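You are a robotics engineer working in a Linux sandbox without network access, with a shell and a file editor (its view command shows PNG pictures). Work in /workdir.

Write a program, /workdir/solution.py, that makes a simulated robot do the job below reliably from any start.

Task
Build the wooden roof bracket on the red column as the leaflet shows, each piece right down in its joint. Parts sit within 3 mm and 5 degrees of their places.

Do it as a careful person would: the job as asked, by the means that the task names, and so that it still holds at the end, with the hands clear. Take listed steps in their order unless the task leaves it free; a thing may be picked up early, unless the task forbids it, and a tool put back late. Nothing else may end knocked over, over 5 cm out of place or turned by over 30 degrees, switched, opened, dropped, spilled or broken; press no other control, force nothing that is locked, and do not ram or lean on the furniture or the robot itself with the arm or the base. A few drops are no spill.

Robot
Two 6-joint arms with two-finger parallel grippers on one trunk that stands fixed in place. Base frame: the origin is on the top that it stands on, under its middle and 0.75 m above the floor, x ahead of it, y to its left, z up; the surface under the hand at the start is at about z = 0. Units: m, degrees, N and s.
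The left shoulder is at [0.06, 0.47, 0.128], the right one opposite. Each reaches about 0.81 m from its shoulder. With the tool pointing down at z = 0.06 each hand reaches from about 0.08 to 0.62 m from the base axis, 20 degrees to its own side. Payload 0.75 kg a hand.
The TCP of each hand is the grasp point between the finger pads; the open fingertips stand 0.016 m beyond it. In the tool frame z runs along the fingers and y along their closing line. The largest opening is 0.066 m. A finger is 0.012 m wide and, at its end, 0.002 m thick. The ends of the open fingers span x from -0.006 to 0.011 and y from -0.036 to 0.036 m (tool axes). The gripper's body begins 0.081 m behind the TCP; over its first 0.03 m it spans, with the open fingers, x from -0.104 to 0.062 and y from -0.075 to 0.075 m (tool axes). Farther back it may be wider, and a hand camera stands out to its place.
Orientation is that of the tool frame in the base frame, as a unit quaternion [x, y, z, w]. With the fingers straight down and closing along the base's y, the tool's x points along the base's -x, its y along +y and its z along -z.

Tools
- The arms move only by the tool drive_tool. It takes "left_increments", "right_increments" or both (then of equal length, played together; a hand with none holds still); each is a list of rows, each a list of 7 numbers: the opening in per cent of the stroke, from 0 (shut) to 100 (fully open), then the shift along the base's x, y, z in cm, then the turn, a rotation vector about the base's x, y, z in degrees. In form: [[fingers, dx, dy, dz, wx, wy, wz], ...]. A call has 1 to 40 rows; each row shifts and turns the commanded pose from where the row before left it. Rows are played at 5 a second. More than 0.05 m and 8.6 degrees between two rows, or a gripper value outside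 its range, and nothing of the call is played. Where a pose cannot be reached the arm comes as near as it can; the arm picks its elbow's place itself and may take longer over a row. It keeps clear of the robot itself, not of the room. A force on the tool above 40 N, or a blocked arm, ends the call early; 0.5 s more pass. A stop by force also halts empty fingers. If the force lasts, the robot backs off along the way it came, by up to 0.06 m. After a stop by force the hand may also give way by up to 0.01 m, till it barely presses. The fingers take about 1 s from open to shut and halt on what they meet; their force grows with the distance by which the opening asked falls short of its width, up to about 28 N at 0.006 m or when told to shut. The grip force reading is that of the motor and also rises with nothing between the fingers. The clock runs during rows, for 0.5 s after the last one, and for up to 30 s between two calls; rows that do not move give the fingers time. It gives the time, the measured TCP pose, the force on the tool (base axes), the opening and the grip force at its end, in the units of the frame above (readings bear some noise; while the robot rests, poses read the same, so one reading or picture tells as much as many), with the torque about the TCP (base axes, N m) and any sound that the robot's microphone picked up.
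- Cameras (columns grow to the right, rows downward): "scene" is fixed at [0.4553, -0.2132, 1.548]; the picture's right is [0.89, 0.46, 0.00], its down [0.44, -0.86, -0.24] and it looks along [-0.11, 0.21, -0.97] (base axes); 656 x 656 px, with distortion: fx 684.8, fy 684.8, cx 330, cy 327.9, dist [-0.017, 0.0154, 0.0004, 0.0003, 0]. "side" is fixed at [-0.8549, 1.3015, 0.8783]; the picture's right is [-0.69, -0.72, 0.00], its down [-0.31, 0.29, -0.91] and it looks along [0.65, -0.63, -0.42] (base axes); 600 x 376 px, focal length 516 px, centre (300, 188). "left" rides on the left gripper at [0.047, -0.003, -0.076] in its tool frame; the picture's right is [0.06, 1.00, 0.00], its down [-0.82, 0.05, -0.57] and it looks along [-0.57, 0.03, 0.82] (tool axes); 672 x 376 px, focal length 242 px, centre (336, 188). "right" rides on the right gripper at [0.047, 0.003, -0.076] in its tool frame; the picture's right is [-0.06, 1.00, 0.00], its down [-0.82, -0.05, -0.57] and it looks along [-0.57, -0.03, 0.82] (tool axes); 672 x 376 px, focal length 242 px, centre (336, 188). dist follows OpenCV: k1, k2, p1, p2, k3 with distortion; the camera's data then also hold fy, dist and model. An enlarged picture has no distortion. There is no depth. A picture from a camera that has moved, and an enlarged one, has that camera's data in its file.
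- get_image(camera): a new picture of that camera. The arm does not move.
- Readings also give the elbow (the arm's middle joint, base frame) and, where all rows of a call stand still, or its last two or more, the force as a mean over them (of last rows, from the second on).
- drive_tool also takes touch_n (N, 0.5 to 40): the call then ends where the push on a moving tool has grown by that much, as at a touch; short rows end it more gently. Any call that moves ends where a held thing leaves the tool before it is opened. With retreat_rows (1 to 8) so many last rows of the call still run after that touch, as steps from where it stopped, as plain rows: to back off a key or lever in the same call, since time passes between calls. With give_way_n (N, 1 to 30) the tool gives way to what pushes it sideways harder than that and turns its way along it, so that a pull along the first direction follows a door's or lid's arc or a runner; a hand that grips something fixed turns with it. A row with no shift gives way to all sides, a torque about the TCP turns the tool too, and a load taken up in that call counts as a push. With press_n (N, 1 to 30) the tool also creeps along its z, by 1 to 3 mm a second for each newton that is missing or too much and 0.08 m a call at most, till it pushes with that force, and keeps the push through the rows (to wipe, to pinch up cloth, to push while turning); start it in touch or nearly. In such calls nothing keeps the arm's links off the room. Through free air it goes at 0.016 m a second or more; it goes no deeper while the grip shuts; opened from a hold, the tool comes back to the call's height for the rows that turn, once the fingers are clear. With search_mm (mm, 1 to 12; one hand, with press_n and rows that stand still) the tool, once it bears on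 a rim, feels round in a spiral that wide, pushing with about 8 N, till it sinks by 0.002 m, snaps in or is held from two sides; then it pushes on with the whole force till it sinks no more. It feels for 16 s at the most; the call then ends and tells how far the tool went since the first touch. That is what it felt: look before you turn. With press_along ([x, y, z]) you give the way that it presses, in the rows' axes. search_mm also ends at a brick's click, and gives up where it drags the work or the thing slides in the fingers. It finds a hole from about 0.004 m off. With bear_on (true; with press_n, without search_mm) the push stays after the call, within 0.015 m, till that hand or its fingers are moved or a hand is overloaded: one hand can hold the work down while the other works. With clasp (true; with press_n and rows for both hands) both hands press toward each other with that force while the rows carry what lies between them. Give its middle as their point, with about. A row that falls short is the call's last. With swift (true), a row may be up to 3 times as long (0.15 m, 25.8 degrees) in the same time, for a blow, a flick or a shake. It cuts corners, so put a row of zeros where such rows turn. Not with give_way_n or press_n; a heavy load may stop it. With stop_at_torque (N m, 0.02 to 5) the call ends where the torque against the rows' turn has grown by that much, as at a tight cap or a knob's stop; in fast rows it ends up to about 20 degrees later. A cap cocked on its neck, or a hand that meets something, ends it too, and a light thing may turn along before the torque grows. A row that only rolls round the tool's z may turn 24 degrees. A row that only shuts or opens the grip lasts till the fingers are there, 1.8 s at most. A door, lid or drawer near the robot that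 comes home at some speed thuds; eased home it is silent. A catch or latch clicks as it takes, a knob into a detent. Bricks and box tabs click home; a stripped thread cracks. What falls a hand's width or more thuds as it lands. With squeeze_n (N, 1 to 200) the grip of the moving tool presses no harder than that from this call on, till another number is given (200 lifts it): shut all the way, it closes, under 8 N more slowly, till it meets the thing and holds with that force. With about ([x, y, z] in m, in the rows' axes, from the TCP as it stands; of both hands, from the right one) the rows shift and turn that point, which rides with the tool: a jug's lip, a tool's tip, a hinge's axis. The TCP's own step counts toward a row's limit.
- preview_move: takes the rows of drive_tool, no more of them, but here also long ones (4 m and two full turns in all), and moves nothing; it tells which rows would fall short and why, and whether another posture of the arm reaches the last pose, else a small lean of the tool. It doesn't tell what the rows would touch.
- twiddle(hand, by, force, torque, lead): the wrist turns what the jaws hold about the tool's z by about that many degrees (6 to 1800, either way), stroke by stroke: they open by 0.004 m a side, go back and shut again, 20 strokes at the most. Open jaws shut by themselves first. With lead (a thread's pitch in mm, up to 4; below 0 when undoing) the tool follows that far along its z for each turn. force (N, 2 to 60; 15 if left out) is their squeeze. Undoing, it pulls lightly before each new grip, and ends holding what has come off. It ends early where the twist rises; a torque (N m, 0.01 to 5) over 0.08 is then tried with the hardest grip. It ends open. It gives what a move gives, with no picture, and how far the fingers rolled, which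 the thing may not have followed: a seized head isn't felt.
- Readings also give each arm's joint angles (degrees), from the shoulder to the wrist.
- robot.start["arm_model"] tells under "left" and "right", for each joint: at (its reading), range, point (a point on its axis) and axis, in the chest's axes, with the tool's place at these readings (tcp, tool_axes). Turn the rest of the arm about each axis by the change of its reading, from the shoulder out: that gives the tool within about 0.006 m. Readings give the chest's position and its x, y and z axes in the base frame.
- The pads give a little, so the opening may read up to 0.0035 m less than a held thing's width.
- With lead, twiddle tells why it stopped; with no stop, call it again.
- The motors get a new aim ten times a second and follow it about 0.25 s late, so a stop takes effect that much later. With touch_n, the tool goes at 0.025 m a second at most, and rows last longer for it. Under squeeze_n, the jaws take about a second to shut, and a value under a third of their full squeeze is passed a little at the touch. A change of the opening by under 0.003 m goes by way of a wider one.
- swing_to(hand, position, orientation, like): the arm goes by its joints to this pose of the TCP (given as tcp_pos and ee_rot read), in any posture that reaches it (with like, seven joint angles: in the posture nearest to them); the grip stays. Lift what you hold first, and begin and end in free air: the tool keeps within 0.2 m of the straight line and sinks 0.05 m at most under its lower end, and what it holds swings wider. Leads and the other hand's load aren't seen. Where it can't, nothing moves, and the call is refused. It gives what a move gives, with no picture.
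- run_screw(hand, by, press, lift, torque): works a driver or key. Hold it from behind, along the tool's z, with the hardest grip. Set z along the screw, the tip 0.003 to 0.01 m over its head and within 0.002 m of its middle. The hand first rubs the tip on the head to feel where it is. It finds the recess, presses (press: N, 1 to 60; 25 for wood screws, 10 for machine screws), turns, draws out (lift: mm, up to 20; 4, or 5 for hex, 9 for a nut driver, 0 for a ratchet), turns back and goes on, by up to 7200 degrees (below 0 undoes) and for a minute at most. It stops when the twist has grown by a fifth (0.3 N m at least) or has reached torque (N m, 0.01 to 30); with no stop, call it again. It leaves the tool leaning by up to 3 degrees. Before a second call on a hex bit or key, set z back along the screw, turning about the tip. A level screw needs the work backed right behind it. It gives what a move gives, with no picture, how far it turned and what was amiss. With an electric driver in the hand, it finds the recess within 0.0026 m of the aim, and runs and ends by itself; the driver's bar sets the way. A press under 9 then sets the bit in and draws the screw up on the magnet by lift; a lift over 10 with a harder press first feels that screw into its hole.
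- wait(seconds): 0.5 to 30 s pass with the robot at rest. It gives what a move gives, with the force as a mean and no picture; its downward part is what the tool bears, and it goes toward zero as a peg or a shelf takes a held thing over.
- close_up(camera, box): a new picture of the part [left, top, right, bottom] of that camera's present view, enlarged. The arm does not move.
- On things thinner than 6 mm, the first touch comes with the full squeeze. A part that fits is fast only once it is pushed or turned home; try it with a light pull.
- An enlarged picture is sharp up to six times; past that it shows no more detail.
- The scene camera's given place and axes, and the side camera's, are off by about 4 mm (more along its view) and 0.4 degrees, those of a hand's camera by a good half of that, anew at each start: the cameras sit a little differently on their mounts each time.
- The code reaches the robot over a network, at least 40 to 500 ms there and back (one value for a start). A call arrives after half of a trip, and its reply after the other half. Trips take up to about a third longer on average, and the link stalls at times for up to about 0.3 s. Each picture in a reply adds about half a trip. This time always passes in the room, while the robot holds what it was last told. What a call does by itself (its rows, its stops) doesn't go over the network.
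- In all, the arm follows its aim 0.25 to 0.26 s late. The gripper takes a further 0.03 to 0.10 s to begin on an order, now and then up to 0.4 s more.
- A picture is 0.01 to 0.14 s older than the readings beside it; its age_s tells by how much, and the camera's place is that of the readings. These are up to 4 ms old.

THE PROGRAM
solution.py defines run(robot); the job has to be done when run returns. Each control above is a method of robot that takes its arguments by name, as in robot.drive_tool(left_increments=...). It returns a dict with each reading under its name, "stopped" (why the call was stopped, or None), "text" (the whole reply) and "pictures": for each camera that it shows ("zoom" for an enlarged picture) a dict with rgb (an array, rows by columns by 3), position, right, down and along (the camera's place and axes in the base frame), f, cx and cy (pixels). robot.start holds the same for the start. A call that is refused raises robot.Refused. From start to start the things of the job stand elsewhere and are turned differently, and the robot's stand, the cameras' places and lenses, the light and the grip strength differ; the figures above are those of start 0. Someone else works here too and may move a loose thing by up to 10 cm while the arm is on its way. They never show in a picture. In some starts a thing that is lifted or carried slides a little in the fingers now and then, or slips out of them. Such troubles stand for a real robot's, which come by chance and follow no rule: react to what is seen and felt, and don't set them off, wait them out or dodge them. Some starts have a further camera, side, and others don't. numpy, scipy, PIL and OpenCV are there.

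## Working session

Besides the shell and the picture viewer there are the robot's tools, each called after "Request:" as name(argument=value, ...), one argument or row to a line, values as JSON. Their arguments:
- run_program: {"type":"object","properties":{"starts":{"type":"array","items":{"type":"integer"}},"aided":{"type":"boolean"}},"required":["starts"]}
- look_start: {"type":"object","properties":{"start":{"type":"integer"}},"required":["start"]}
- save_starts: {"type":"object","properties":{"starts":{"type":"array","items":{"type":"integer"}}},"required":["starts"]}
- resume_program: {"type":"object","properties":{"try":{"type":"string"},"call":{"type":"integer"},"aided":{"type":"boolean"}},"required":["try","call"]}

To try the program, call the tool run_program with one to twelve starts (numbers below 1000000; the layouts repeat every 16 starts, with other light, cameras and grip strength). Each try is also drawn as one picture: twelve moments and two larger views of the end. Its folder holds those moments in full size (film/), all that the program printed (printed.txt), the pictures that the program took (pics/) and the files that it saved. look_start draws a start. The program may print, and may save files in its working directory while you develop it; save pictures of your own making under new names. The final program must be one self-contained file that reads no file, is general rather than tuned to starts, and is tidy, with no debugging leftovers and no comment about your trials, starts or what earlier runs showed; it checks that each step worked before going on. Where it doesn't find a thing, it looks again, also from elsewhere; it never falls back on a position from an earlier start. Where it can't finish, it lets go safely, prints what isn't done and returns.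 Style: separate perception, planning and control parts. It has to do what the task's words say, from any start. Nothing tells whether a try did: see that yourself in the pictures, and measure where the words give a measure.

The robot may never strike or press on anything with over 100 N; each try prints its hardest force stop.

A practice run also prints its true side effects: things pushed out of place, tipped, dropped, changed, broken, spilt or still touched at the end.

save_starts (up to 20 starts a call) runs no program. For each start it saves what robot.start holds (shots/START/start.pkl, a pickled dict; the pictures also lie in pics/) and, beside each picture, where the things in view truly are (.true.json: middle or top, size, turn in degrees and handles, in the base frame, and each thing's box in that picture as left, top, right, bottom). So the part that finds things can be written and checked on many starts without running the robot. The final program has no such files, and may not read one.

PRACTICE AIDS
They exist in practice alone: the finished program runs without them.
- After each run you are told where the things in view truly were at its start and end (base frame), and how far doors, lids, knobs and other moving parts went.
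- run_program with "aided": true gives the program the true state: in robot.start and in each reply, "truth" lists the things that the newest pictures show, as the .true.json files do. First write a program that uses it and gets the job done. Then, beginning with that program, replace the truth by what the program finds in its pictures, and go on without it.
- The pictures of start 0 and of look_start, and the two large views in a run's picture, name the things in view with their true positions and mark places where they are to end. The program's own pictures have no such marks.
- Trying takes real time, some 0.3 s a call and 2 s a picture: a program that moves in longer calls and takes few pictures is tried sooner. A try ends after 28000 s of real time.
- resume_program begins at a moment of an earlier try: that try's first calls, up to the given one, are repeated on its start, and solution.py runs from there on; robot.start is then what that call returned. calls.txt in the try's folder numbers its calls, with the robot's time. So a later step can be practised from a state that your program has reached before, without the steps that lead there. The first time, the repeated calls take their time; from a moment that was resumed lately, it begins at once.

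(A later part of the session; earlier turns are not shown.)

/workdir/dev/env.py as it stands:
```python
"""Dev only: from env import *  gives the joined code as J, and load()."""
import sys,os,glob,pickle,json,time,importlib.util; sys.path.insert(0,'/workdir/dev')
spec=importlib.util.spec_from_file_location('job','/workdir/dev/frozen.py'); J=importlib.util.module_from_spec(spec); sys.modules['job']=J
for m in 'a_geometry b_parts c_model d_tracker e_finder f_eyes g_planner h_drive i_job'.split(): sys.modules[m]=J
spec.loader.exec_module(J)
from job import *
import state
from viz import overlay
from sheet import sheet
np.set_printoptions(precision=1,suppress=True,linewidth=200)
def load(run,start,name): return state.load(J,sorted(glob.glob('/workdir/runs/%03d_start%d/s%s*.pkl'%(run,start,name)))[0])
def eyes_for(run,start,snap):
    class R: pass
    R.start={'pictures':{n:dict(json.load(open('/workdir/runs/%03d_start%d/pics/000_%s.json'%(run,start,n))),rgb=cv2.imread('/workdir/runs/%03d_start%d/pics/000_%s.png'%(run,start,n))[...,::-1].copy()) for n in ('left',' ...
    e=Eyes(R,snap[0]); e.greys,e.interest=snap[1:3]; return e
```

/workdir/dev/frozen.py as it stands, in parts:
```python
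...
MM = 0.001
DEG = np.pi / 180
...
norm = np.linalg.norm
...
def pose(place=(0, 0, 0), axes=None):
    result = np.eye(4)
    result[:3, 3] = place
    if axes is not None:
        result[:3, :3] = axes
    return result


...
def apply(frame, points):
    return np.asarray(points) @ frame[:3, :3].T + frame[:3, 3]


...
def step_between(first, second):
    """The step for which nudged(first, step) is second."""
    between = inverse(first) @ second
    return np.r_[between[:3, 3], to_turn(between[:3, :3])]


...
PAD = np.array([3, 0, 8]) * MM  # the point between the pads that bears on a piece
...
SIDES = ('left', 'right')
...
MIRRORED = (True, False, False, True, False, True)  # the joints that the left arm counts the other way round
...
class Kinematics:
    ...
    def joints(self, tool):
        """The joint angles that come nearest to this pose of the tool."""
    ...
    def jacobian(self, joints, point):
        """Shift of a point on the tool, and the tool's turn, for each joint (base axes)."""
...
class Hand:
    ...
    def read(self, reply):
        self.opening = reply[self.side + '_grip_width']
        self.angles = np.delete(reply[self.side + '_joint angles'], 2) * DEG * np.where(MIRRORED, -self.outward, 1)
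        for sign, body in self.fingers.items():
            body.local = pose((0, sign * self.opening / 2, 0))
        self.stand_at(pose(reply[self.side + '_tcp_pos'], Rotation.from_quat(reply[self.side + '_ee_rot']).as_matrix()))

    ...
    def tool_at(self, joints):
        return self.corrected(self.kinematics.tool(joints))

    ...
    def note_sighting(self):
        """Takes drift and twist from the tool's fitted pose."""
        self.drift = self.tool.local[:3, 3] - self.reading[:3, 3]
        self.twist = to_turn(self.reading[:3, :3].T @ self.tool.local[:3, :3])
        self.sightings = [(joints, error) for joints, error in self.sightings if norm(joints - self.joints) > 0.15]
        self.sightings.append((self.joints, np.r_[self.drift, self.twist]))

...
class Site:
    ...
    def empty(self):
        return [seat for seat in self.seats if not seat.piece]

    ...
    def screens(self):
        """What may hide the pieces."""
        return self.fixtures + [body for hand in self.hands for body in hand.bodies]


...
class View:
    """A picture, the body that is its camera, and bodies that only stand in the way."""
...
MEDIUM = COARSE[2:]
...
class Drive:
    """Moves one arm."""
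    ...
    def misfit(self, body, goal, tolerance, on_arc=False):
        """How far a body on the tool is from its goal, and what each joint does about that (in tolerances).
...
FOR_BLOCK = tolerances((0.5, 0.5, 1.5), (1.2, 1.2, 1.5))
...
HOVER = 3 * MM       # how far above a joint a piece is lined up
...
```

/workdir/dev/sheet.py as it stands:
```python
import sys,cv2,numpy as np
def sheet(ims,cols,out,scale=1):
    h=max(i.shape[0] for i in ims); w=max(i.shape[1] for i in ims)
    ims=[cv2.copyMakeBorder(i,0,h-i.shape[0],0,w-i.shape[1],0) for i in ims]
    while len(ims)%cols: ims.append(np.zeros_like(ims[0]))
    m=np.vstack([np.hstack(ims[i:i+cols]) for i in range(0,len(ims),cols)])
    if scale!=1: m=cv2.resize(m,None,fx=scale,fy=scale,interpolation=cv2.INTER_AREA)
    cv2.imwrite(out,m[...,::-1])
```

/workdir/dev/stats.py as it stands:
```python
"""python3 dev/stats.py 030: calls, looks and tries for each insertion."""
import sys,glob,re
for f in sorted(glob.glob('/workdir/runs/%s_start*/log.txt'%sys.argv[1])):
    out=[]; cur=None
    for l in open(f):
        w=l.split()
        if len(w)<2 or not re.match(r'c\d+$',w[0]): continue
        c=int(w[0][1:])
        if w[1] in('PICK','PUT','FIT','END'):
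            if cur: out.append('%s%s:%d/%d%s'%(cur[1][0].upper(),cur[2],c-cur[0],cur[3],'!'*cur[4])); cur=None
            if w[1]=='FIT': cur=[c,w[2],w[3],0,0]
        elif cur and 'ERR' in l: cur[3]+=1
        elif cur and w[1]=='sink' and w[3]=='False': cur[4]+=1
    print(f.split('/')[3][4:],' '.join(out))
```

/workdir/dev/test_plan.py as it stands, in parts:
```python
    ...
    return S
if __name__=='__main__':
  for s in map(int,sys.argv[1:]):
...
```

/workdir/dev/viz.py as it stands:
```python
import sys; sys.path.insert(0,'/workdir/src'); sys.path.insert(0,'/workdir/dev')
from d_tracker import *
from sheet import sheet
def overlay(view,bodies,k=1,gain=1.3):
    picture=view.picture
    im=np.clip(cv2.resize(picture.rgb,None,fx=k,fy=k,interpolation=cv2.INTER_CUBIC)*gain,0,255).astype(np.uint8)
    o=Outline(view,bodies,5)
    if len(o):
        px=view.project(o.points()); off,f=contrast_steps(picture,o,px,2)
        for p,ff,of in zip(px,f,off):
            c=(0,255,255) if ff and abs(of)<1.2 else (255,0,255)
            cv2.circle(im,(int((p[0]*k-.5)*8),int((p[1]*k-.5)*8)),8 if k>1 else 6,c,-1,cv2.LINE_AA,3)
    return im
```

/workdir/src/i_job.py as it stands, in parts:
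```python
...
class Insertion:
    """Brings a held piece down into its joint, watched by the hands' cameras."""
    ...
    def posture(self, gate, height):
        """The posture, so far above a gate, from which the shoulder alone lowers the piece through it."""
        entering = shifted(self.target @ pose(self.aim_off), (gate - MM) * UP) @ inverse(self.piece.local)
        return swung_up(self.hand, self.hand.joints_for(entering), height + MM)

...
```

View /workdir/runs/032_start46/film.png

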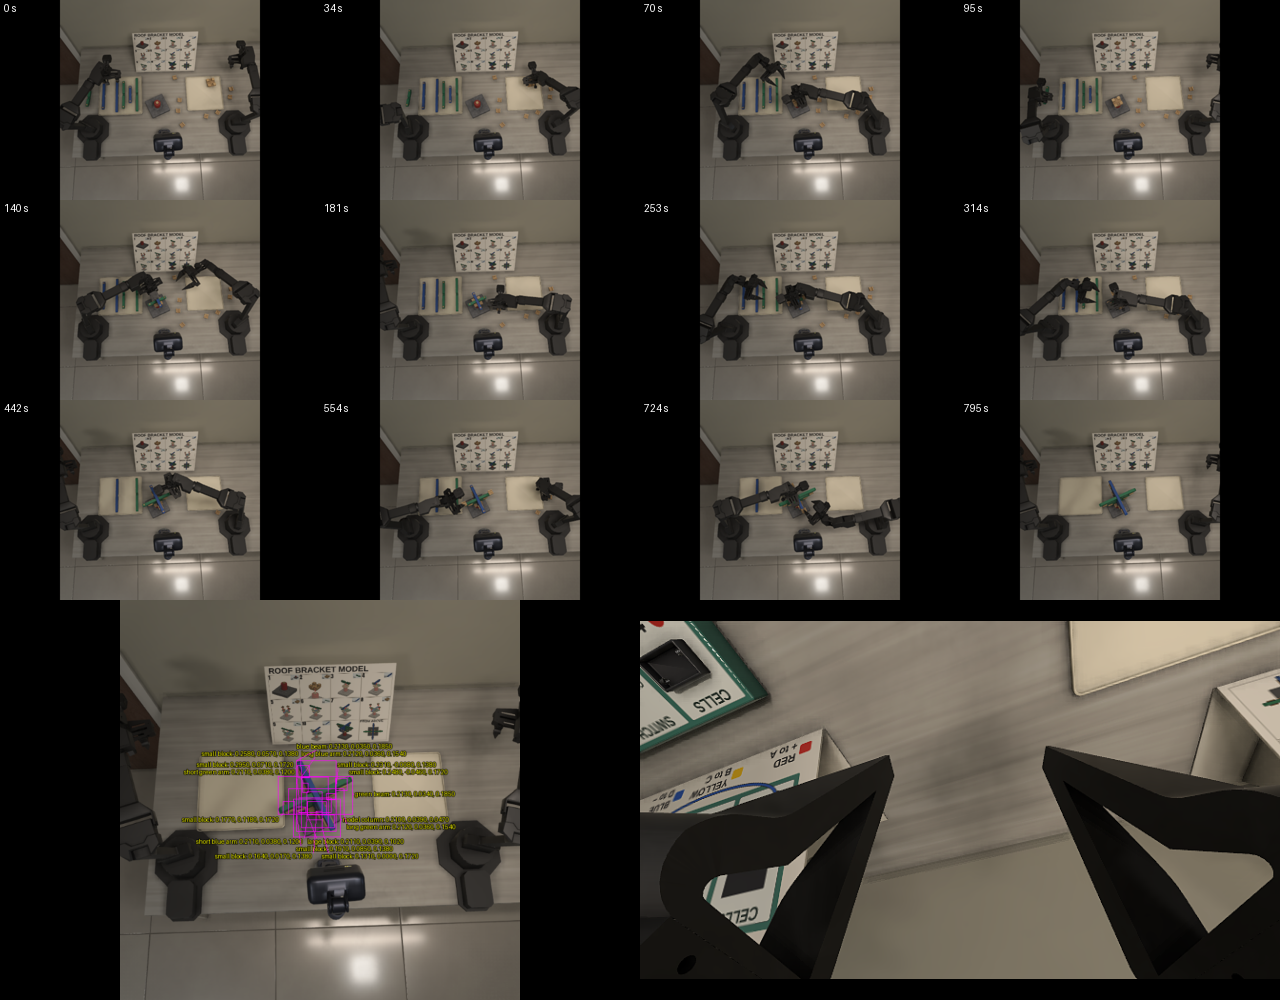

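```bash
cd /workdir; cat > dev/final_offsets.py <<'EOF'
import pickle,numpy as np,glob,sys,os
for d in sorted(sum([glob.glob('runs/%s_start*'%r) for r in sys.argv[1:]],[])):
    if not os.path.exists(d+'/truth.pkl'): continue
    T=pickle.load(open(d+'/truth.pkl','rb'))
    if not T: continue
    last={}; tilts={}
    col=None
    for c,th in T:
        for t in th:
            if t['name']=='model column': col=t
            elif t['name']!='small block': last[t['name']]=t
    smalls=[t for t in T[-1][1] if t['name']=='small block']
    g=np.radians(last['short green arm']['yaw']); R=np.array([[np.cos(g),np.sin(g)],[-np.sin(g),np.cos(g)]])
    txt=''
    for n in ('large block','short green arm','short blue arm','long green arm','long blue arm','green beam','blue beam'):
        t=last.get(n)
        if t and t['centre'][2]>.09:
            o=R@(np.array(t['centre'][:2])-col['centre'][:2])*1000; txt+=' (%4.1f %4.1f%s)'%(*o,' t%s'%t['tilt'] if t['tilt'] else '')
    print(d[5:].ljust(12),txt,[t['tilt'] for t in smalls if t['tilt']])
EOF
python3 dev/final_offsets.py 027 029 030 032; python3 - <<'EOF'
import pickle
T=pickle.load(open('/workdir/runs/032_start46/truth.pkl','rb'))
print(sorted({t['tilt'] for c,th in T for t in th}))
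T=pickle.load(open('/workdir/runs/032_start42/truth.pkl','rb'))
print([t for t in T[-1][1] if 'block' in t['name']][:2])
EOF
```

```text
027_start0    []
027_start1    ( 0.0  0.0) ( 0.0  0.0) ( 0.0  0.0) (-0.4 -0.9) ( 0.0  0.0) ( 0.0  0.0) ( 0.0  0.0) []
027_start3    ( 0.0  0.0) []
027_start8    ( 0.0  0.0) ( 0.0  0.0) (-0.6 -0.8) []
029_start0    ( 0.0  0.0) ( 0.0  0.0) ( 0.0  0.0) ( 0.0  0.0) ( 0.0  0.0) ( 0.0  0.0) ( 0.0 -1.0) []
029_start14   ( 0.0  0.0) (-0.9  0.4) (-0.9  0.4) (-0.5  1.3) (-0.5  1.3) []
029_start3    ( 0.0  0.0) ( 0.0  0.0) ( 0.0  1.0) (-1.0  0.0) (-1.0  0.0) [17]
029_start8    ( 0.0  0.0) ( 0.0  0.0) (-0.6 -0.8) (-0.6 -0.8) (-0.6 -0.8) (-2.0 -1.0) (-1.4 -0.2 t1) [1, 1]
030_start10   ( 0.0  0.0) (-1.0  0.2) []
030_start11   ( 0.0  0.0) ( 0.0  0.0) ( 0.0  0.0 t1) (-1.0 -0.0) (-1.0 -0.0 t1) [1, 1, 1, 1]
030_start14   ( 0.0  0.0) ( 0.0  0.0) ( 0.0  0.0) ( 0.9 -0.4) ( 1.8 -0.8 t1) ( 2.7 -1.2) ( 2.7 -1.2 t1) [1, 1, 1, 1]
030_start15   ( 0.0  0.0) (-0.9 -0.4) ( 0.0  0.0) (-0.9 -0.4) (-0.9 -0.4) (-0.5 -1.3) (-0.5 -1.3) []
030_start3    ( 0.0  0.0) ( 1.0 -0.0) ( 1.0 -0.0) ( 1.0 -0.0) ( 1.0 -0.0) [67]
030_start4    ( 0.0  0.0) (-1.0  0.3) (-1.0  0.3) (-1.3 -0.6) (-1.3 -0.6) (-2.2 -0.3) (-2.2 -0.3) []
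030_start6    ( 0.0  0.0) ( 0.0  0.0) ( 0.0  0.0) ( 0.9 -0.3) ( 0.9 -0.3) ( 0.0  0.0) ( 0.6 -1.3) []
030_start9    ( 0.0  0.0) (-1.0 -0.1) ( 0.0  0.0) (-0.9 -1.1) (-0.9 -1.1) (-1.9 -1.2) (-0.9 -1.1) []
032_start34   ( 0.0  0.0) ( 0.0  0.0) ( 0.0  0.0) ( 0.0  0.0) ( 0.0  0.0) (-0.1  1.0) (-0.1  1.0) []
032_start35   ( 0.0  0.0) ( 0.0  0.0) ( 0.0  0.0) (-1.0  0.0) (-1.0  0.0) ( 0.0  0.0) ( 0.0  0.0 t1) [1, 1]
032_start37   ( 0.0  0.0) (-0.1 -1.0) (-0.1 -1.0) ( 0.9 -1.1) (-0.1 -1.0) (-0.1 -2.0) (-0.1 -2.0) []
032_start42   [7]
032_start43   ( 0.0  0.0) ( 0.0  0.0) ( 0.0  0.0) ( 0.0  0.0) ( 0.0  0.0) (-0.0 -1.0) ( 0.0  0.0) []
032_start44   ( 0.0  0.0) (-1.0 -0.1) ( 0.0  0.0) ( 0.0  0.0) ( 0.0  0.0) ( 0.0  0.0) ( 0.0  0.0) []
032_start45   ( 0.0  0.0) ( 0.0  0.0) ( 0.1  1.0) ( 0.0  0.0) ( 0.0  0.0) ( 0.1  1.0) ( 0.0  0.0) []
032_start46   ( 0.4  0.9) ( 1.3  0.5) ( 1.3  0.5 t3) ( 3.5  0.7) ( 3.5  0.7 t3) ( 5.8  0.8) ( 4.9  1.2 t3) [3, 3, 3, 3]
[0, 1, 2, 3, 4, 5, 6, 7, 8, 9, 10]
[{'name': 'large block', 'centre': [0.345, -0.341, 0.03], 'size': [0.056, 0.056, 0.033], 'yaw': -159.0, 'tilt': 157, 'foot_top_z': [0.004, 0.056]}, {'name': 'small block', 'centre': [0.342, -0.323, 0.015], 'size': [0.028, 0.028, 0.02], 'yaw': 23.0, 'tilt': 7, 'foot_top_z': [0.004, 0.027]}]
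```

```bash
cd /workdir; ls runs/032_start46/ | grep -E "^v15[5-9]"; sed -n '/FIT left 11/,/PICK right small block \[254/p' runs/032_start46/log.txt | cut -c1-170
```

```text
v155_look.jpg
v156_look.jpg
v157_look.jpg
v158_look.jpg
v159_look.jpg
c416 FIT left 11 small block [173.6 117. 162.9] cost 0.7
c417 travel left off [0.6 0.4 4.6]
c418 v99 F l d[-9 -5 3] t[1 -2 0] held 0.92 built 0.94 ERR [5.8 6.6 45.8 1.4 6. 0.4] L[-0.3 0.3 -0.2]
c422 v100 F held 0.95 r d[-2 1 1] t[0 0 0] built 0.96 ERR [0.9 -1.4 15.5 0.6 1.2 0.4] L[-0.3 0.1 0. ]
c429 settle 7 True [-0.8 0.2 -0. -0.6 0.3 0. ]
c431 v101 held 0.90 built 0.97 ERR [0.2 -0.2 9.2 0.3 0.1 0. ] L[-0.3 0.3 -0. ]
c432 sink 1 True 0.2
c434 v102 held 0.93 built 0.93 ERR [-0.6 -0.4 4.4 -0. -2.6 0. ] L[-0.4 1.7 -0.3]
c437 v103 held 0.87 built 0.96 ERR [2.4 0.7 18.5 -0.1 3.7 -0. ] L[-0.2 -0.3 -0.5]
c442 settle 5 True [0.3 0.4 -0.2 0.4 -0.5 -0.1]
c444 v104 held 0.91 built 0.94 ERR [-0.4 -0.3 9.2 -0.4 1.4 0.1] L[-0.4 0. -0.3]
c445 settle 1 True [0.7 0.3 -0. 0.3 -0.6 -0.1]
c447 v105 held 0.90 built 0.95 ERR [-0.4 -0.3 9.3 -0.3 1.5 0. ] L[-0.4 -0. -0.1]
c450 settle 3 True [-0.4 0.4 0. 0.1 -0.6 -0. ]
c452 v106 held 0.92 built 0.94 ERR [0.1 -0.5 9.1 -0.1 1.3 0.1] L[-0.4 -0.1 -0.1]
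c453 sink 1 True 0.8
c455 v107 held 0.91 built 0.93 ERR [-0.5 -0.7 4.5 -0.5 -0.7 0.1] L[-0.3 1.2 -0.2]
c458 v108 held 0.86 built 0.95 ERR [0.5 -0.5 18.5 -0. 3. -0.1] L[0. -0.4 -0.3]
c470 settle 12 False [1. 0.2 -0.1 0. -0.6 0. ]
c472 v109 held 0.92 built 0.92 ERR [-0.8 -0.1 9.4 0.3 1.5 0.1] L[-0.4 0.1 -0.1]
c479 settle 7 True [-0.8 0.3 -0. -0.3 -0.5 -0.1]
c481 v110 held 0.94 built 0.92 ERR [0.1 -0.1 9.1 0.3 1.2 0.1] L[-0.4 0.1 -0.1]
c482 settle 1 True [-0. 0.7 -0.2 -0.3 -0.5 -0.1]
c484 v111 held 0.91 built 0.92 ERR [0. -0.1 9.2 0.4 1.4 0. ] L[-0.4 0.1 -0. ]
c485 settle 1 True [0.1 0.4 -0.3 -0.4 -0.6 -0.1]
c487 v112 held 0.92 built 0.90 ERR [-0. -0.1 9.2 0.3 1.3 0.1] L[-0.3 0.2 -0.1]
c488 settle 1 True [0.1 0.3 -0.2 -0.4 -0.6 -0. ]
c490 v113 held 0.93 built 0.90 ERR [-0. -0.1 9.1 0.3 1.2 0.1] L[-0.3 0.2 -0.1]
c491 sink 1 True -0.1
c493 v114 held 0.91 built 0.92 ERR [-0.3 -0.2 1.7 -0. 0.2 0. ] L[-0.3 0.2 -0. ]
c493 sink 0 True 0.2
c497 v115 built 0.94 SEAT [0.1 -0.3 0. -0.1 -0.7 0.2] 0.94 each 73/73 22/26 2/2 56/61 18/18 90/94 89/91 45/48 219/246 261/268 45/50 322/340 L[-0.4 -0.6 -0.2]
c497 PICK right small block [254.3 -468.7 9.8] cost 3.8 tool z [28.6 0. -49.6] pad [0. 0. 13.5] manner 0 t 547
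```

```bash
cd /workdir; grep -E "SETBACK|PICK|PUT|FIT|END|MOVED|HAND|FOUND" runs/032_start35/log.txt | cut -c1-200; python3 dev/stats.py 032
```

```text
c13 v1 FOUND 14 missing {'small block': 1} tilted []
c15 v3 FOUND 14 missing {'small block': 1} tilted []
c17 v5 FOUND 14 missing {'small block': 1} tilted []
c19 v7 FOUND 15 missing {} tilted []
c19 PICK right large block [ 84.7 -284.4 16.5] cost 3.2 tool z [ 0. 0. -57.3] pad [0. 0. 16.] manner 0 t 43
c27 FIT right 1 large block [195.4 -12.2 85. ] cost 0.9
c124 PICK left short green arm [301. 303.8 18. ] cost 3.7 tool z [ 9.9 0. -56.4] pad [-43. 0. 12.] manner 0 t 132
c133 FIT left 2 short green arm [196. -12.9 106.5] cost 1.0
c136 v32 F l d[-1 -5 1] t[1 -4 -2] held 0.44 MOVED [-4.3 -1. 0.2 -0.3 4.5 0.5] built 0.92 ERR [5.2 0.6 59.8 -1. 19.7 0.8] L[-1.3 -5.4 -0.3]
c138 SETBACK the short green arm has shifted in the fingers
c139 FIT left 2 short green arm [195.2 -13.7 105.9] cost 1.0
c159 PICK left short blue arm [216.2 162.7 15.5] cost 3.3 tool z [ 0. 0. -57.3] pad [-43. 0. 12.] manner 0 t 179
c167 FIT left 3 short blue arm [195.3 -12.2 106. ] cost 1.1
c195 PICK right small block [ 98. -139.8 9.7] cost 2.4 tool z [ 0. 0. -57.3] pad [0. 0. 13.5] manner 0 t 216
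c206 FIT right 4 small block [196.6 -63.2 128. ] cost 0.8
c235 PICK right small block [200.4 -155.8 10. ] cost 2.7 tool z [19.6 0. -53.8] pad [0. 0. 13.5] manner 0 t 260
c244 FIT right 5 small block [194.2 38.8 128. ] cost 1.0
c293 PICK right small block [331.1 -95.2 10. ] cost 2.7 tool z [ 9.9 0. -56.4] pad [0. 0. 13.5] manner 0 t 319
c303 FIT right 6 small block [246.4 -11.1 128. ] cost 0.9
c321 PICK right small block [344.8 -41.4 10. ] cost 2.7 tool z [ 0. 0. -57.3] pad [0. 0. 13.5] manner 0 t 356
c330 FIT right 7 small block [144.4 -13.4 128. ] cost 0.9
c353 PICK left long green arm [298.6 179.2 18. ] cost 3.3 tool z [ 9.9 0. -56.4] pad [-23. 0. 12.] manner 0 t 390
c355 SETBACK the long green arm is not where it was
c362 v91 FOUND 8 missing {} tilted [('long green arm', 90)]
c362 PICK left long green arm [282.2 165.3 10.7] cost 9.3 tool z [ 0. -57.3 -0. ] pad [-23. 3.5 11. ] manner 0 t 416
c370 HANDOVER left [243.3 71. 303.3] cost 2.4 pad [23. -0. 12.] z [-19.6 0. -53.8]
c385 FIT right 8 long green arm [195.9 -12.4 140. ] cost 1.1
c391 v100 F held 0.85 MOVED [11.3 0.1 0.1 0.2 -0.4 0.1] l d[4 -8 4] t[-2 -1 -1] built 0.92 ERR [10.9 -2. 17.3 -0.1 -1.8 -0.5] L[-0.3 -0.2 -0.6]
c391 SETBACK the long green arm has shifted in the fingers
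c392 FIT right 8 long green arm [194.9 -12.3 140.1] cost 1.6
c437 SETBACK the long green arm is not down in its joint
c437 PICK right long green arm [194.9 -9.7 154.3] cost 2.7 tool z [ 9.9 0. -56.4] pad [-23. 0. 12.] manner 0 t 509
c446 FIT right 8 long green arm [195.2 -12.3 140. ] cost 0.9
c480 PICK left long blue arm [301. 353.2 18. ] cost 4.0 tool z [ 9.9 0. -56.4] pad [-23. 0. 12.] manner 0 t 544
c488 FIT left 9 long blue arm [195.6 -11.5 140.2] cost 1.2
c495 v124 F held 0.85 MOVED [4. -0. 0.7 -0.2 0.4 0. ] r d[-3 -5 6] t[0 -2 1] built 0.93 ERR [5.2 -1.5 30.1 -0.2 0.5 -0.1] L[0.1 -0.2 -0.3]
c521 PICK right small block [418.4 -55.6 9.8] cost 3.1 tool z [ 9.9 0. -56.4] pad [0. 0. 13.5] manner 0 t 593
c532 FIT right 10 small block [198.3 -101.3 162.3] cost 0.7
c655 SETBACK the small block does not go into its joint
c655 FIT right 10 small block [198.9 -99.7 162.6] cost 1.2
c691 PICK right small block [355.8 -437.7 14. ] cost 3.7 tool z [19.6 0. -53.8] pad [0. 0. 13.5] manner 0 t 729
c700 FIT right 11 small block [192.6 77.3 161.3] cost 1.1
c742 PICK right small block [543.8 -312.4 10. ] cost 5.1 tool z [28.6 0. -49.6] pad [0. 0. 17.] manner 0 t 784
c750 FIT right 12 small block [283.7 -9.2 162. ] cost 1.0
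c770 PICK right small block [169.6 -546.8 10. ] cost 21.7 tool z [35.7 -8.9 -43.9] pad [-5.8 1.5 13.5] manner 4 t 818
c779 FIT right 13 small block [106.4 -14.7 161.2] cost 1.1
c916 SETBACK the small block does not go into its joint
c916 FIT right 13 small block [106.9 -14. 161.8] cost 3.1
c1050 SETBACK the small block does not go into its joint
c1050 PUT right
c1059 PICK right small block [361.2 -269.3 14. ] cost 3.2 tool z [ 0. 0. -57.3] pad [0. 0. 13.5] manner 0 t 1045
c1068 FIT right 13 small block [106.6 -14.1 161.7] cost 0.9
c1096 PICK left green beam [290. 110.5 12.5] cost 3.0 tool z [ 0. 0. -57.3] pad [-28. 0. 12.] manner 0 t 1081
c1106 FIT left 14 green beam [195.5 -12.2 174.1] cost 0.9
c1142 PICK left blue beam [297.9 259.5 13.3] cost 3.6 tool z [ 9.9 0. -56.4] pad [-28. 0. 12.] manner 0 t 1136
c1150 FIT left 15 blue beam [195.8 -12.2 173.9] cost 1.0
c1152 v266 F l d[1 -6 4] t[3 2 -1] held 0.98 MOVED [3.2 0. -0.1 -0.1 0.7 -0.1] built 0.91 ERR [4.8 -3.8 57.8 3. -0.3 -1.7] L[0.4 0.5 -0.3]
c1208 END cpu 138.692320985 built 15 t 1206.9
start34 R1:28/5 L2:21/4 L3:37/7 R4:69/13 R5:85/14 R6:21/4 R7:27/5 L8:24/5 L9:37/7! R10:25/5 R11:42/9 R12:20/4 R13:24/5 L14:29/4 L15:32/6
start35 R1:97/17! L2:6/2 L2:20/4 L3:28/6 R4:29/7 R5:49/8 R6:18/4 R7:23/5 R8:7/2 R8:45/7! R8:34/6 L9:33/6 R10:123/25 R10:36/8 R11:42/9 R12:20/4 R13:137/26 R13:134/26 R13:28/5 L14:36/6 L15:58/8
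start37 R1:26/5 L2:37/6 L3:70/10 R4:27/5 R5:31/6 R6:18/4 R7:34/5 L8:65/7 L9:70/9 R10:35/5 R11:40/6 R12:24/5 R13:26/5 L14:14/0 R14:31/7 L15:39/7
start42 R1:12/0
start43 L1:36/5 L2:30/4 L3:52/11 L4:33/5 L5:25/6 L6:18/4 L7:25/6 L8:25/5 L9:35/6 R10:31/6 L11:28/5 L12:40/5 L13:19/4 L14:29/5 L15:33/6
start44 R1:24/5 L2:30/5! L3:54/7 R4:26/5! L5:18/4 R6:18/4 L7:17/4 L8:24/5 L9:51/7 R10:23/4 R11:66/9 R12:118/22 R13:21/5 L14:28/5 L15:34/6
start45 R1:21/4 L2:18/4 L3:42/6 R4:42/7 R5:25/5 L6:18/4 R7:28/5 L8:31/5 L9:39/8 R10:37/7 R11:39/7 R12:18/4 R13:29/4 L14:21/4 L15:40/6
start46 R1:43/7 L2:19/4 L3:31/6 R4:28/5 R5:47/8 R6:16/4 R7:30/5 L8:24/4 L9:37/6 R10:27/5 L11:81/16 R12:20/5 R13:2/1 R13:33/5 L14:28/5 L15:33/6
```

```bash
cd /workdir; sed -n '/^c532 FIT/,/^c691 PICK/p' runs/032_start35/log.txt | cut -c1-130; sed -n '/^c779 FIT/,/^c916 SETB/p' runs/032_start35/log.txt | cut -c1-130
```

```text
c532 FIT right 10 small block [198.3 -101.3 162.3] cost 0.7
c533 travel right off [0.5 1.6 2.9]
c534 v133 F r d[-3 -3 2] t[0 -2 1] held 0.82 built 0.89 ERR [-2.2 4.9 46.5 -4.7 -8. -0.5] L[0.3 0.1 -0.1]
c538 v134 F held 0.91 l d[4 -8 6] t[-2 -2 -1] built 0.93 ERR [-2.8 0.1 14.4 -0.7 -1.5 -0.2] L[0.1 0.1 0.3]
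c540 settle 2 True [-0.3 0.6 0.7 -0.1 0.8 0.1]
c542 v135 held 0.83 built 0.78 ERR [0.7 -0.9 8.3 -0.1 -0.9 -0.1] L[0.5 0. -0. ]
c544 settle 2 True [-0.4 -0.4 -0.3 -0.1 0.4 0.1]
c546 v136 held 0.86 built 0.86 ERR [0.2 -0.4 9.2 -0.4 -1.3 -0.2] L[0.6 0.1 0.2]
c549 settle 3 True [0.5 0.3 0.2 0.2 0.6 0.1]
c551 v137 held 0.86 built 0.88 ERR [0.1 -0.7 8.8 -0.4 -1.5 -0.1] L[0.5 0.1 0.4]
c552 settle 1 True [0.4 0.2 0.4 0.1 0.9 0.1]
c554 v138 held 0.87 built 0.80 ERR [-0.1 -0.5 8.8 -0.4 -1.4 -0.1] L[0.5 -0. 0.3]
c566 settle 12 True [0.5 -0.5 0.1 -0.1 0.7 0.3]
c568 v139 held 0.84 built 0.77 ERR [-0.2 -0.1 9. -0. -1.1 -0.4] L[0.5 0.3 0.2]
c570 sink 2 True 0.2
c572 v140 held 0.87 built 0.81 ERR [0.6 -0.7 4.9 0.3 1.2 -0.6] L[0.4 -0.5 0.1]
c575 v141 held 0.84 built 0.70 ERR [-1. 1.3 16.6 -1.5 -2.8 -0.3] L[0.8 0.3 0.8]
c587 settle 12 False [1.5 -1.5 0.3 0.3 0.4 0.3]
c589 v142 held 0.85 built 0.77 ERR [0.5 -0.1 8.4 -0.3 -1.2 -0.5] L[0.6 0.5 0.5]
c593 settle 4 True [-0.2 -0.2 -0.6 0.1 0.6 0.3]
c595 v143 held 0.84 built 0.76 ERR [0.5 -0.5 10.3 -0.4 -1.4 -0.5] L[0.5 0.5 0.1]
c596 settle 1 True [0.5 0.7 -0. 0.1 0.5 0.4]
c598 v144 held 0.81 built 0.75 ERR [0.1 -0.6 8.8 -0.5 -1.1 -0.7] L[0.6 0.5 -0. ]
c604 settle 6 True [0.8 0.5 0.2 0.2 0.5 0.1]
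c606 v145 held 0.84 built 0.83 ERR [0.1 -0.7 9. -0.4 -1.3 -0.1] L[0.5 0.7 0. ]
c607 settle 1 True [0.5 0.4 0.1 0.1 0.8 0.1]
c609 v146 held 0.85 built 0.83 ERR [0.1 -0.6 9.1 -0.2 -1.4 -0.2] L[0.3 0.7 -0.2]
c614 settle 5 True [0.2 0.8 0. 0. 0.8 0.1]
c616 v147 held 0.82 built 0.83 ERR [0.1 -1. 9.1 -0.4 -1.4 -0.2] L[0.3 0.6 -0.1]
c618 settle 2 True [0.8 0.4 0.1 0. 0.6 0.2]
c620 v148 held 0.85 built 0.83 ERR [0. -0.9 9. -0.2 -1.3 -0.1] L[0.3 0.6 -0.1]
c623 v149 held 0.85 built 0.79 ERR [-1.8 0.4 17.1 -0.7 -1.6 -0.4] L[0.3 0.5 0.2]
c625 settle 2 True [-0.3 -0.4 -0.1 0.3 0.1 0.1]
c627 v150 held 0.84 built 0.82 ERR [0.4 -0.3 10.1 -0.6 -1. -0.2] L[0.5 0.3 -0.1]
c630 settle 3 True [-0.5 -0.5 0. 0.2 0. 0.1]
c632 v151 held 0.87 built 0.81 ERR [0.6 -0.5 8.7 -0.3 -0.6 -0.2] L[0.5 0.5 0. ]
c635 settle 3 True [-0.3 0.1 -0.6 0. 0. 0.2]
c637 v152 held 0.84 built 0.81 ERR [0.1 -0.4 10. -0.2 -0.5 -0.3] L[0.4 0.4 0.1]
c640 settle 3 True [-0.2 -0.7 -0.1 -0.1 -0.2 0.2]
c642 v153 held 0.84 built 0.82 ERR [-0.2 -0.3 9.2 0. -0.3 -0.4] L[0.3 0.5 0. ]
c643 settle 1 True [0.2 0.1 -0.2 -0.2 -0.2 0.3]
c645 v154 held 0.84 built 0.79 ERR [-0.3 -0.2 9.2 -0.1 -0.5 -0.4] L[0.5 0.7 -0. ]
c646 settle 1 True [0.4 0. -0.2 -0.1 -0.1 0.3]
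c648 v155 held 0.83 built 0.77 ERR [-0.3 -0.3 9.2 -0.1 -0.4 -0.4] L[0.5 0.8 0.1]
c650 sink 2 True 1.0
c652 v156 held 0.87 built 0.78 ERR [0.5 -0.4 4.8 0.1 1.3 -0.7] L[0.7 0.4 0. ]
c655 v157 held 0.96 built 0.90 ERR [-3.1 0.6 29. -1.5 -2.7 -0.8] L[0.6 0.6 0.1]
c655 SETBACK the small block does not go into its joint
c655 FIT right 10 small block [198.9 -99.7 162.6] cost 1.2
c656 travel right off [0.9 0.5 -2.3]
c657 v158 F r d[-5 -1 1] t[-1 1 2] held 0.88 built 0.80 ERR [-2.4 1.4 37.4 -2.2 -7.9 0.6] L[-0.1 0.5 -0. ]
c661 v159 F held 0.90 l d[2 -9 8] t[-1 -2 0] built 0.93 ERR [-2.4 -0.1 15.6 0.1 -1.6 -0.3] L[-0.6 0.7 -0.4]
c662 settle 1 True [-0.2 0.9 -0.3 -0.7 0.4 0.3]
c664 v160 held 0.87 built 0.89 ERR [0.2 0.5 9.5 0.3 -0.7 -0.3] L[0.1 0.2 -0.3]
c666 settle 2 True [-0.9 -0.2 -0.2 -0.5 -0.1 0.1]
c668 v161 held 0.88 built 0.88 ERR [0.3 1.1 9.3 0.3 -0.7 -0.3] L[0.1 0.1 -0.2]
c671 settle 3 True [0.3 -0.5 -0. -0.5 -0.2 0.2]
c673 v162 held 0.88 built 0.89 ERR [-0.8 1.2 9.2 0.4 -0.5 -0.3] L[0.1 0.2 -0.1]
c678 settle 5 True [0.8 -0.5 0. -0.6 0. 0.2]
c680 v163 held 0.88 built 0.86 ERR [-0.6 1.2 9.2 0.5 -0.6 -0.3] L[0.1 0.2 -0.1]
c681 settle 1 True [0.8 0.2 0.2 -0.5 0.1 0.2]
c683 v164 held 0.86 built 0.88 ERR [-0.8 0.7 9.2 0.5 -0.6 -0.2] L[0. 0.1 -0.2]
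c684 sink 1 True 1.1
c686 v165 held 0.86 built 0.90 ERR [-0.1 0.2 3.3 1. -0. -0.2] L[-0. 0.2 -0. ]
c687 sink 1 True 0.8
c691 v166 built 0.93 SEAT [0. 0.1 0.1 -0.4 -0.9 -0.6] 0.94 each 18/33 0/0 0/0 0/0 91/96 0/0 0/0 0/0 161/167 33/33 322/341 L[-0.4 0
c691 PICK right small block [355.8 -437.7 14. ] cost 3.7 tool z [19.6 0. -53.8] pad [0. 0. 13.5] manner 0 t 729
c779 FIT right 13 small block [106.4 -14.7 161.2] cost 1.1
c781 travel right off [1.2 -0.7 -0.2]
c782 v191 F r d[-6 -2 1] t[2 2 1] held 0.92 built 0.73 ERR [2.3 9.7 42.2 -6.8 4.1 -1.7] L[0.1 0.8 0.2]
c786 v192 F held 0.94 l d[-2 -4 5] t[1 -1 -3] built 0.94 ERR [-2.2 -0.2 14.8 -1.6 -1. -0.7] L[-0.2 0.4 -0.2]
c789 settle 3 True [-0.2 -0.6 -0.2 0.2 0.6 0.1]
c791 v193 held 0.97 built 0.88 ERR [1. -0.9 9.1 -0.4 -0.2 -0.1] L[-0.3 0.3 0.1]
c795 settle 4 True [0.3 0.6 0.8 0.2 0.3 -0.1]
c797 v194 held 0.94 built 0.91 ERR [0.5 -1.6 7.7 -0.8 -0.3 0.2] L[-0.2 0.3 0.1]
c799 settle 2 True [-0.2 -0.7 -0.1 0.3 0.3 -0.1]
c801 v195 held 0.95 built 0.89 ERR [0.8 -0.5 9.5 -0.7 -0.1 0. ] L[-0.3 0.2 0.1]
c804 settle 3 True [0.8 0.2 0.3 0.3 0.1 0.1]
c806 v196 held 0.96 built 0.91 ERR [0.4 -1. 9.1 -0.8 0.1 -0.1] L[-0.2 0.2 0.1]
c809 settle 3 True [-0.2 0.5 0.9 0.2 0.4 0. ]
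c811 v197 held 0.95 built 0.91 ERR [0.9 -1.5 7.4 -0.6 -0.3 -0.1] L[-0.3 0.2 0.1]
c813 settle 2 True [0.4 0.4 -0.7 0.3 0.2 0.1]
c815 v198 held 0.97 built 0.89 ERR [0.4 -1.4 10.6 -1.1 0. -0.2] L[-0.3 0.1 0.1]
c823 settle 8 True [0.7 0.7 -0. 0.4 0.1 0.5]
c825 v199 held 0.95 built 0.87 ERR [0.2 -1.5 9. -1. 0.3 -0.5] L[-0.1 0.2 -0. ]
c828 v200 held 0.94 built 0.86 ERR [-0.2 -0.4 16.1 -1. 0.3 -0.3] L[-0.2 0.1 0.1]
c835 settle 7 True [-0.1 -0.6 -0. -0.1 0.5 0.2]
c837 v201 held 0.95 built 0.90 ERR [0.5 -1.4 8.6 -0.3 -0.2 -0.3] L[-0.1 0.1 0. ]
c841 settle 4 True [0.4 0.9 0.4 0.1 0.4 0.1]
c843 v202 held 0.95 built 0.90 ERR [0.3 -2. 8.5 -0.6 -0.1 -0.1] L[-0.1 0.2 -0. ]
c846 settle 3 True [-0.2 0.2 0.1 0.1 0.4 0.1]
c848 v203 held 0.95 built 0.88 ERR [0.6 -1.4 9.2 -0.6 -0.2 -0.1] L[-0. 0.1 0.1]
c852 settle 4 True [0.5 -0.2 -0.2 0.1 0.3 0.1]
c854 v204 held 0.95 built 0.89 ERR [0.4 -1.5 9.5 -0.5 -0.3 -0.2] L[-0.1 0. -0.1]
c855 settle 1 True [-0.1 -0.9 -0.3 -0.1 0.5 0.1]
c857 v205 held 0.95 built 0.88 ERR [0.4 -1.2 9.5 -0.5 -0.2 -0.2] L[-0.1 0.1 0.1]
c862 settle 5 True [0.3 0.6 -0.4 -0.2 0.5 0.3]
c864 v206 held 0.96 built 0.90 ERR [0.3 -1.9 9.4 -0.3 -0.2 -0.4] L[-0.1 -0. -0.1]
c868 settle 4 True [-0.8 0.1 0.2 0.1 0.5 0. ]
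c870 v207 held 0.96 built 0.90 ERR [1.1 -1.9 8.8 -0.7 -0.5 -0.1] L[-0.1 0.1 0. ]
c873 v208 held 0.96 built 0.90 ERR [-0.7 -0.1 15.4 -1.3 0.4 -0.3] L[-0.2 0.1 0.1]
c881 settle 8 True [-0.4 -0.8 0.1 0.2 0.7 0. ]
c883 v209 held 0.95 built 0.87 ERR [0.9 -1.1 8.5 -0.7 -0.4 -0. ] L[-0.1 0.1 0. ]
c886 settle 3 True [-0.1 -0.6 -0.3 0.1 0.5 0. ]
c888 v210 held 0.96 built 0.89 ERR [0.6 -1.1 9.5 -0.7 -0.3 -0.1] L[-0.1 0. 0.2]
c891 settle 3 True [-0.2 0.7 0.7 0.1 0.6 0.1]
c893 v211 held 0.95 built 0.89 ERR [0.9 -1.5 8.2 -0.4 -0.6 0. ] L[-0. 0. -0.1]
c895 settle 2 True [0.6 -0.3 0. 0. 0.5 0. ]
c897 v212 held 0.96 built 0.90 ERR [0.3 -1.2 9. -0.7 -0.3 -0.1] L[-0.1 0.1 0.1]
c899 settle 2 True [-0.5 0.1 -0.4 -0. 0.6 0.1]
c901 v213 held 0.95 built 0.89 ERR [0.8 -1. 9.7 -0.6 -0.4 -0.2] L[-0.1 0. 0.3]
c904 settle 3 True [0. 0.5 0.9 0.1 0.4 0.1]
c906 v214 held 0.96 built 0.91 ERR [0.6 -2. 7.5 -0.4 -0.4 -0.1] L[-0.1 0. 0.2]
c911 settle 5 True [0.4 -0.7 0.1 -0.1 0.5 0. ]
c913 v215 held 0.94 built 0.89 ERR [0.4 -0.7 8.8 -0.4 -0.3 -0. ] L[-0. -0.1 -0.1]
c916 v216 held 0.91 built 0.92 ERR [1.6 1.6 33.7 -3.2 0.9 0.1] L[0.1 0.2 0.2]
c916 SETBACK the small block does not go into its joint
```

```bash
cd /workdir; cat > dev/backlash.py <<'EOF'
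import sys; sys.path.insert(0,'/workdir/dev')
from env import *
from scipy.optimize import least_squares
np.set_printoptions(precision=2)
def data(d,side):
    M,L=pickle.load(open(d+'/moves.pkl','rb'))
    S=state.load(J,sorted(glob.glob(d+'/s*_advance.pkl'))[0])[0]
    h=S.hands[SIDES.index(side)]
    seq=[(c,np.delete(r[side+'_joint angles'],2)*DEG*np.where(MIRRORED,-h.outward,1),h.kinematics.joints(pose(r[side+'_tcp_pos'],Rotation.from_quat(r[side+'_ee_rot']).as_matrix())),r) for c,s,r in M if s==side]
    pairs=[]; prev=None
    for c,fresh,failed,hands,built in L:
        own=[x for x in hands[:1] if x[0]==side and x[3] is not None]
        if not own or failed or len(hands)<2: prev=None; continue
        _,reading,tool,held=own[0]
        p=apply(tool,PAD); e=np.r_[p-apply(reading,PAD)]
        top=built[-1][:3,3] 
        cur=(c,e,h.kinematics.jacobian(h.kinematics.joints(reading),p)[:3],held[2,3],p)
        if prev and not fresh and norm(cur[4]-prev[4])<4*MM: pairs.append((prev,cur))
        prev=cur
    return seq,pairs
def play(seq,hs):
    b=np.zeros(6); out={}; last=seq[0][1]
    for c,q,_,_ in seq:
        b=np.clip(b-(q-last),-hs,hs); last=q; out[c]=b
    return out
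if __name__=='__main__':
  for d in sorted(glob.glob('/workdir/runs/%s_start*'%sys.argv[1])):
    for side in SIDES:
        try: seq,pairs=data(d,side)
        except Exception as e: continue
        if len(pairs)<12: continue
        cs=np.array([s[0] for s in seq])
        at=lambda c:cs[np.searchsorted(cs,c)-1]
        def res(x):
            B=play(seq,np.abs(x)*DEG)
            return np.concatenate([(b[1]-a[1]-b[2]@(B[at(b[0])]-B[at(a[0])]))/MM for a,b in pairs])
        r0=res(np.zeros(6)); s=least_squares(lambda x:np.r_[res(x),x*1.0],np.full(6,.05),loss='soft_l1',f_scale=.3,diff_step=.05)
        print(d[14:],side,len(pairs),'rms before',np.sqrt((r0.reshape(-1,3)**2).mean(0)),'after',np.sqrt((res(s.x).reshape(-1,3)**2).mean(0)),'half play deg',np.abs(s.x))
EOF
python3 dev/backlash.py 032
```

```text
032_start34 right 25 rms before [0.13 0.23 0.21] after [0.25 0.27 0.2 ] half play deg [0.06 0.   0.01 0.01 0.02 0.02]
032_start35 right 86 rms before [0.22 0.26 0.23] after [0.25 0.27 0.23] half play deg [0.05 0.   0.   0.01 0.01 0.06]
032_start37 left 14 rms before [0.22 0.2  0.2 ] after [0.24 0.19 0.19] half play deg [0.01 0.   0.01 0.   0.   0.05]
032_start37 right 15 rms before [0.17 0.19 0.39] after [0.17 0.19 0.55] half play deg [0.   0.06 0.02 0.01 0.01 0.  ]
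032_start43 left 17 rms before [0.18 0.52 0.38] after [0.17 0.49 0.38] half play deg [0.01 0.   0.   0.   0.   0.05]
032_start44 right 21 rms before [0.27 0.21 0.29] after [0.27 0.2  0.25] half play deg [0.01 0.   0.02 0.   0.01 0.13]
032_start46 right 12 rms before [0.2  0.16 0.18] after [0.19 0.17 0.16] half play deg [0.   0.   0.01 0.   0.01 0.  ]
```

```bash
cd /workdir; ls runs/032_start35/ | grep -E "^s08[5-7]"; cat > /tmp/t3.py <<'EOF'
import sys; sys.path.insert(0,'/workdir/dev')
from env import *
np.set_printoptions(precision=2)
U=np.r_[[MM]*3,[DEG]*3]
names=sorted(os.path.basename(f)[1:] for f in glob.glob('/workdir/runs/032_start35/s0*_shot*.pkl'))
for n in [n for n in names if 788<int(n[:4])<872]:
    snap=load(32,35,n[:-4]); S=snap[0]; h=S.hands[1]
    if 'shotl' not in n: continue
    d=Drive(None,h); e=eyes_for(32,35,snap)
    ins=Insertion(e,d,S.hands[::-1],S.empty[0])
    def rep():
        goal=h.tool_at(ins.posture(6*MM,HOVER))@h.held.local
        return 'now %s goal %s err %s'%(step_between(ins.target,h.held.world)[:3]/MM,step_between(ins.target,goal)[:3]/MM,d.misfit(h.held,goal,FOR_BLOCK,True)[0])
    a=rep()
    vr=load(32,35,'%04d_shotr'%(int(n[:4])-1))[-1]; vl=snap[-1]
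    views=[View(vr.picture,h.camera,[b for b in S.screens() if b is not h.palm]),vl]
    before=[b.local.copy() for b in (h.tool,h.held,S.hands[0].tool)]; t0=ins.target
    fit=e.fit(S.hands[::-1],views,S.built+[h.held],MEDIUM)
    for x in S.hands: x.note_sighting()
    print(n[:4],a,'\n    ',rep(),'tool',step_between(before[0],h.tool.local)/U,'held',step_between(before[1],h.held.local)[:3]/MM,'target',step_between(t0,ins.target)[:3]/MM)
EOF
python3 /tmp/t3.py
```

```text
s0853_shotr.pkl
s0854_shotl.pkl
s0856_shotr.pkl
s0857_shotl.pkl
s0863_shotr.pkl
s0864_shotl.pkl
s0869_shotr.pkl
s0870_shotl.pkl
s0872_shotr.pkl
s0873_shotl.pkl
0791 now [ 0.92 -0.95  9.39] goal [0.48 0.42 8.96] err [-0.84  2.83 -0.28  0.23  0.56  0.11] 
     now [ 0.98 -0.88  9.1 ] goal [0.51 0.39 8.96] err [-0.93  2.57 -0.09 -0.05  0.35  0.09] tool [ 0.01 -0.27 -0.02  0.08 -0.14  0.23] held [ 0.06  0.05 -0.05] target [ 0.07 -0.32  0.27]
0797 now [ 0.39 -1.36  7.94] goal [0.51 0.39 8.96] err [ 0.16  3.32  0.69  0.28  0.21 -0.12] 
     now [ 0.49 -1.61  7.72] goal [0.52 0.4  8.96] err [-0.05  3.78  0.84  0.39  0.33 -0.12] tool [ 0.05 -0.28  0.23  0.09 -0.2  -0.02] held [-0.07 -0.01  0.03] target [ 0.04 -0.08  0.09]
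0801 now [ 1.03 -0.57  9.44] goal [0.52 0.4  8.96] err [-0.98  2.04 -0.32  0.22  0.32 -0.02] 
     now [ 0.78 -0.48  9.48] goal [0.52 0.38 8.96] err [-0.49  1.82 -0.34  0.14  0.26 -0.03] tool [ 0.2   0.31 -0.31  0.06  0.07 -0.08] held [ 0.08  0.02 -0.04] target [-0.07  0.17 -0.  ]
0806 now [ 0.32 -1.32  8.78] goal [0.52 0.38 8.96] err [0.37 3.35 0.13 0.32 0.08 0.06] 
     now [ 0.39 -1.01  9.11] goal [0.52 0.37 8.96] err [ 0.27  2.79 -0.09  0.25  0.08  0.05] tool [-0.26  0.3  -0.34 -0.02  0.01  0.07] held [ 0.1  -0.03 -0.02] target [-0.   -0.02  0.06]
0811 now [ 0.75 -1.59  7.87] goal [0.52 0.37 8.96] err [-0.53  3.71  0.74  0.16  0.29  0.04] 
     now [ 0.87 -1.51  7.44] goal [0.53 0.38 8.96] err [-0.82  3.5   1.03  0.24  0.35  0.06] tool [ 0.17 -0.09  0.51 -0.07 -0.15 -0.04] held [-0.18  0.    0.05] target [-0.03 -0.13  0.02]
0815 now [ 0.3  -1.19 10.16] goal [0.53 0.38 8.96] err [ 0.55  3.38 -0.79  0.36  0.18  0.07] 
     now [ 0.42 -1.43 10.57] goal [0.52 0.36 8.96] err [ 0.35  3.9  -1.06  0.33  0.22  0.13] tool [-0.27  0.03 -0.34  0.01  0.02 -0.  ] held [ 0.11 -0.03 -0.03] target [-0.05  0.22 -0.02]
0825 now [ 0.39 -1.57  9.09] goal [0.52 0.36 8.96] err [ 0.27  3.88 -0.08  0.44  0.01  0.47] 
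     now [ 0.19 -1.53  9.01] goal [0.54 0.37 8.96] err [ 0.71  3.8  -0.02  0.46 -0.12  0.34] tool [ 0.16 -0.14 -0.25  0.08 -0.    0.04] held [-0.02  0.02  0.  ] target [-0.08 -0.18  0.17]
0828 now [-0.21 -0.53 15.77] goal [0.54 0.37 8.96] err [ 2.18  3.33 -4.53 -0.23  0.06  0.12] 
     now [-0.22 -0.41 16.1 ] goal [0.52 0.36 8.96] err [ 2.19  3.12 -4.75 -0.28  0.24  0.21] tool [-0.06  0.57 -0.12  0.06 -0.   -0.14] held [ 0.11 -0.   -0.03] target [ 0.04  0.37 -0.23]
0837 now [ 0.42 -1.37  9.03] goal [0.52 0.36 8.96] err [ 0.2   3.47 -0.03 -0.07  0.39  0.22] 
     now [ 0.5  -1.42  8.62] goal [0.54 0.36 8.96] err [ 0.05  3.5   0.24 -0.07  0.29  0.2 ] tool [ 0.11 -0.34  0.18 -0.08 -0.04  0.14] held [-0.16  0.    0.02] target [-0.15 -0.24  0.23]
0843 now [ 0.21 -1.73  8.67] goal [0.54 0.36 8.96] err [0.63 4.13 0.21 0.06 0.32 0.08] 
     now [ 0.3  -1.96  8.49] goal [0.56 0.38 8.96] err [0.47 4.58 0.33 0.19 0.25 0.07] tool [-0.02 -0.3   0.13  0.09 -0.04 -0.06] held [-0.03  0.01  0.02] target [ 0.01 -0.09  0.12]
0848 now [ 0.62 -1.41  9.02] goal [0.56 0.38 8.96] err [-0.12  3.58 -0.03  0.02  0.38  0.05] 
     now [ 0.59 -1.37  9.24] goal [0.55 0.36 8.96] err [-0.05  3.52 -0.18  0.05  0.35  0.06] tool [-0.01  0.16 -0.28  0.11  0.04 -0.12] held [ 0.07  0.02 -0.01] target [-0.11  0.07 -0.04]
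0854 now [ 0.21 -1.63  9.39] goal [0.55 0.36 8.96] err [ 0.72  4.08 -0.27  0.09  0.28  0.11] 
     now [ 0.35 -1.55  9.51] goal [0.54 0.35 8.96] err [ 0.43  3.89 -0.35 -0.05  0.41  0.14] tool [-0.2   0.18  0.16 -0.11 -0.08  0.1 ] held [ 0.01 -0.04 -0.  ] target [ 0.15  0.1  -0.11]
0857 now [ 0.48 -1.18  9.46] goal [0.54 0.35 8.96] err [ 0.16  3.15 -0.32 -0.09  0.43  0.13] 
     now [ 0.43 -1.2   9.51] goal [0.55 0.36 8.96] err [ 0.28  3.22 -0.36 -0.06  0.38  0.15] tool [-0.02 -0.02 -0.17 -0.02  0.06  0.01] held [ 0.03 -0.   -0.03] target [-0.03  0.01  0.05]
0864 now [ 0.73 -2.1   9.55] goal [0.55 0.36 8.96] err [-0.32  5.02 -0.38 -0.14  0.4   0.29] 
     now [ 0.29 -1.86  9.42] goal [0.55 0.34 8.96] err [ 0.55  4.49 -0.29 -0.22  0.36  0.24] tool [ 0.34  0.22 -0.12 -0.05  0.01  0.  ] held [-0.07  0.01  0.03] target [ 0.04 -0.01  0.02]
0870 now [ 0.91 -1.53  8.76] goal [0.55 0.34 8.96] err [-0.74  3.71  0.15  0.17  0.55  0.02] 
     now [ 1.12 -1.92  8.82] goal [0.55 0.36 8.96] err [-1.15  4.54  0.1   0.23  0.59  0.04] tool [-0.14 -0.42 -0.01  0.03 -0.   -0.05] held [ 0.01  0.02 -0.03] target [-0.1  -0.01  0.02]
```

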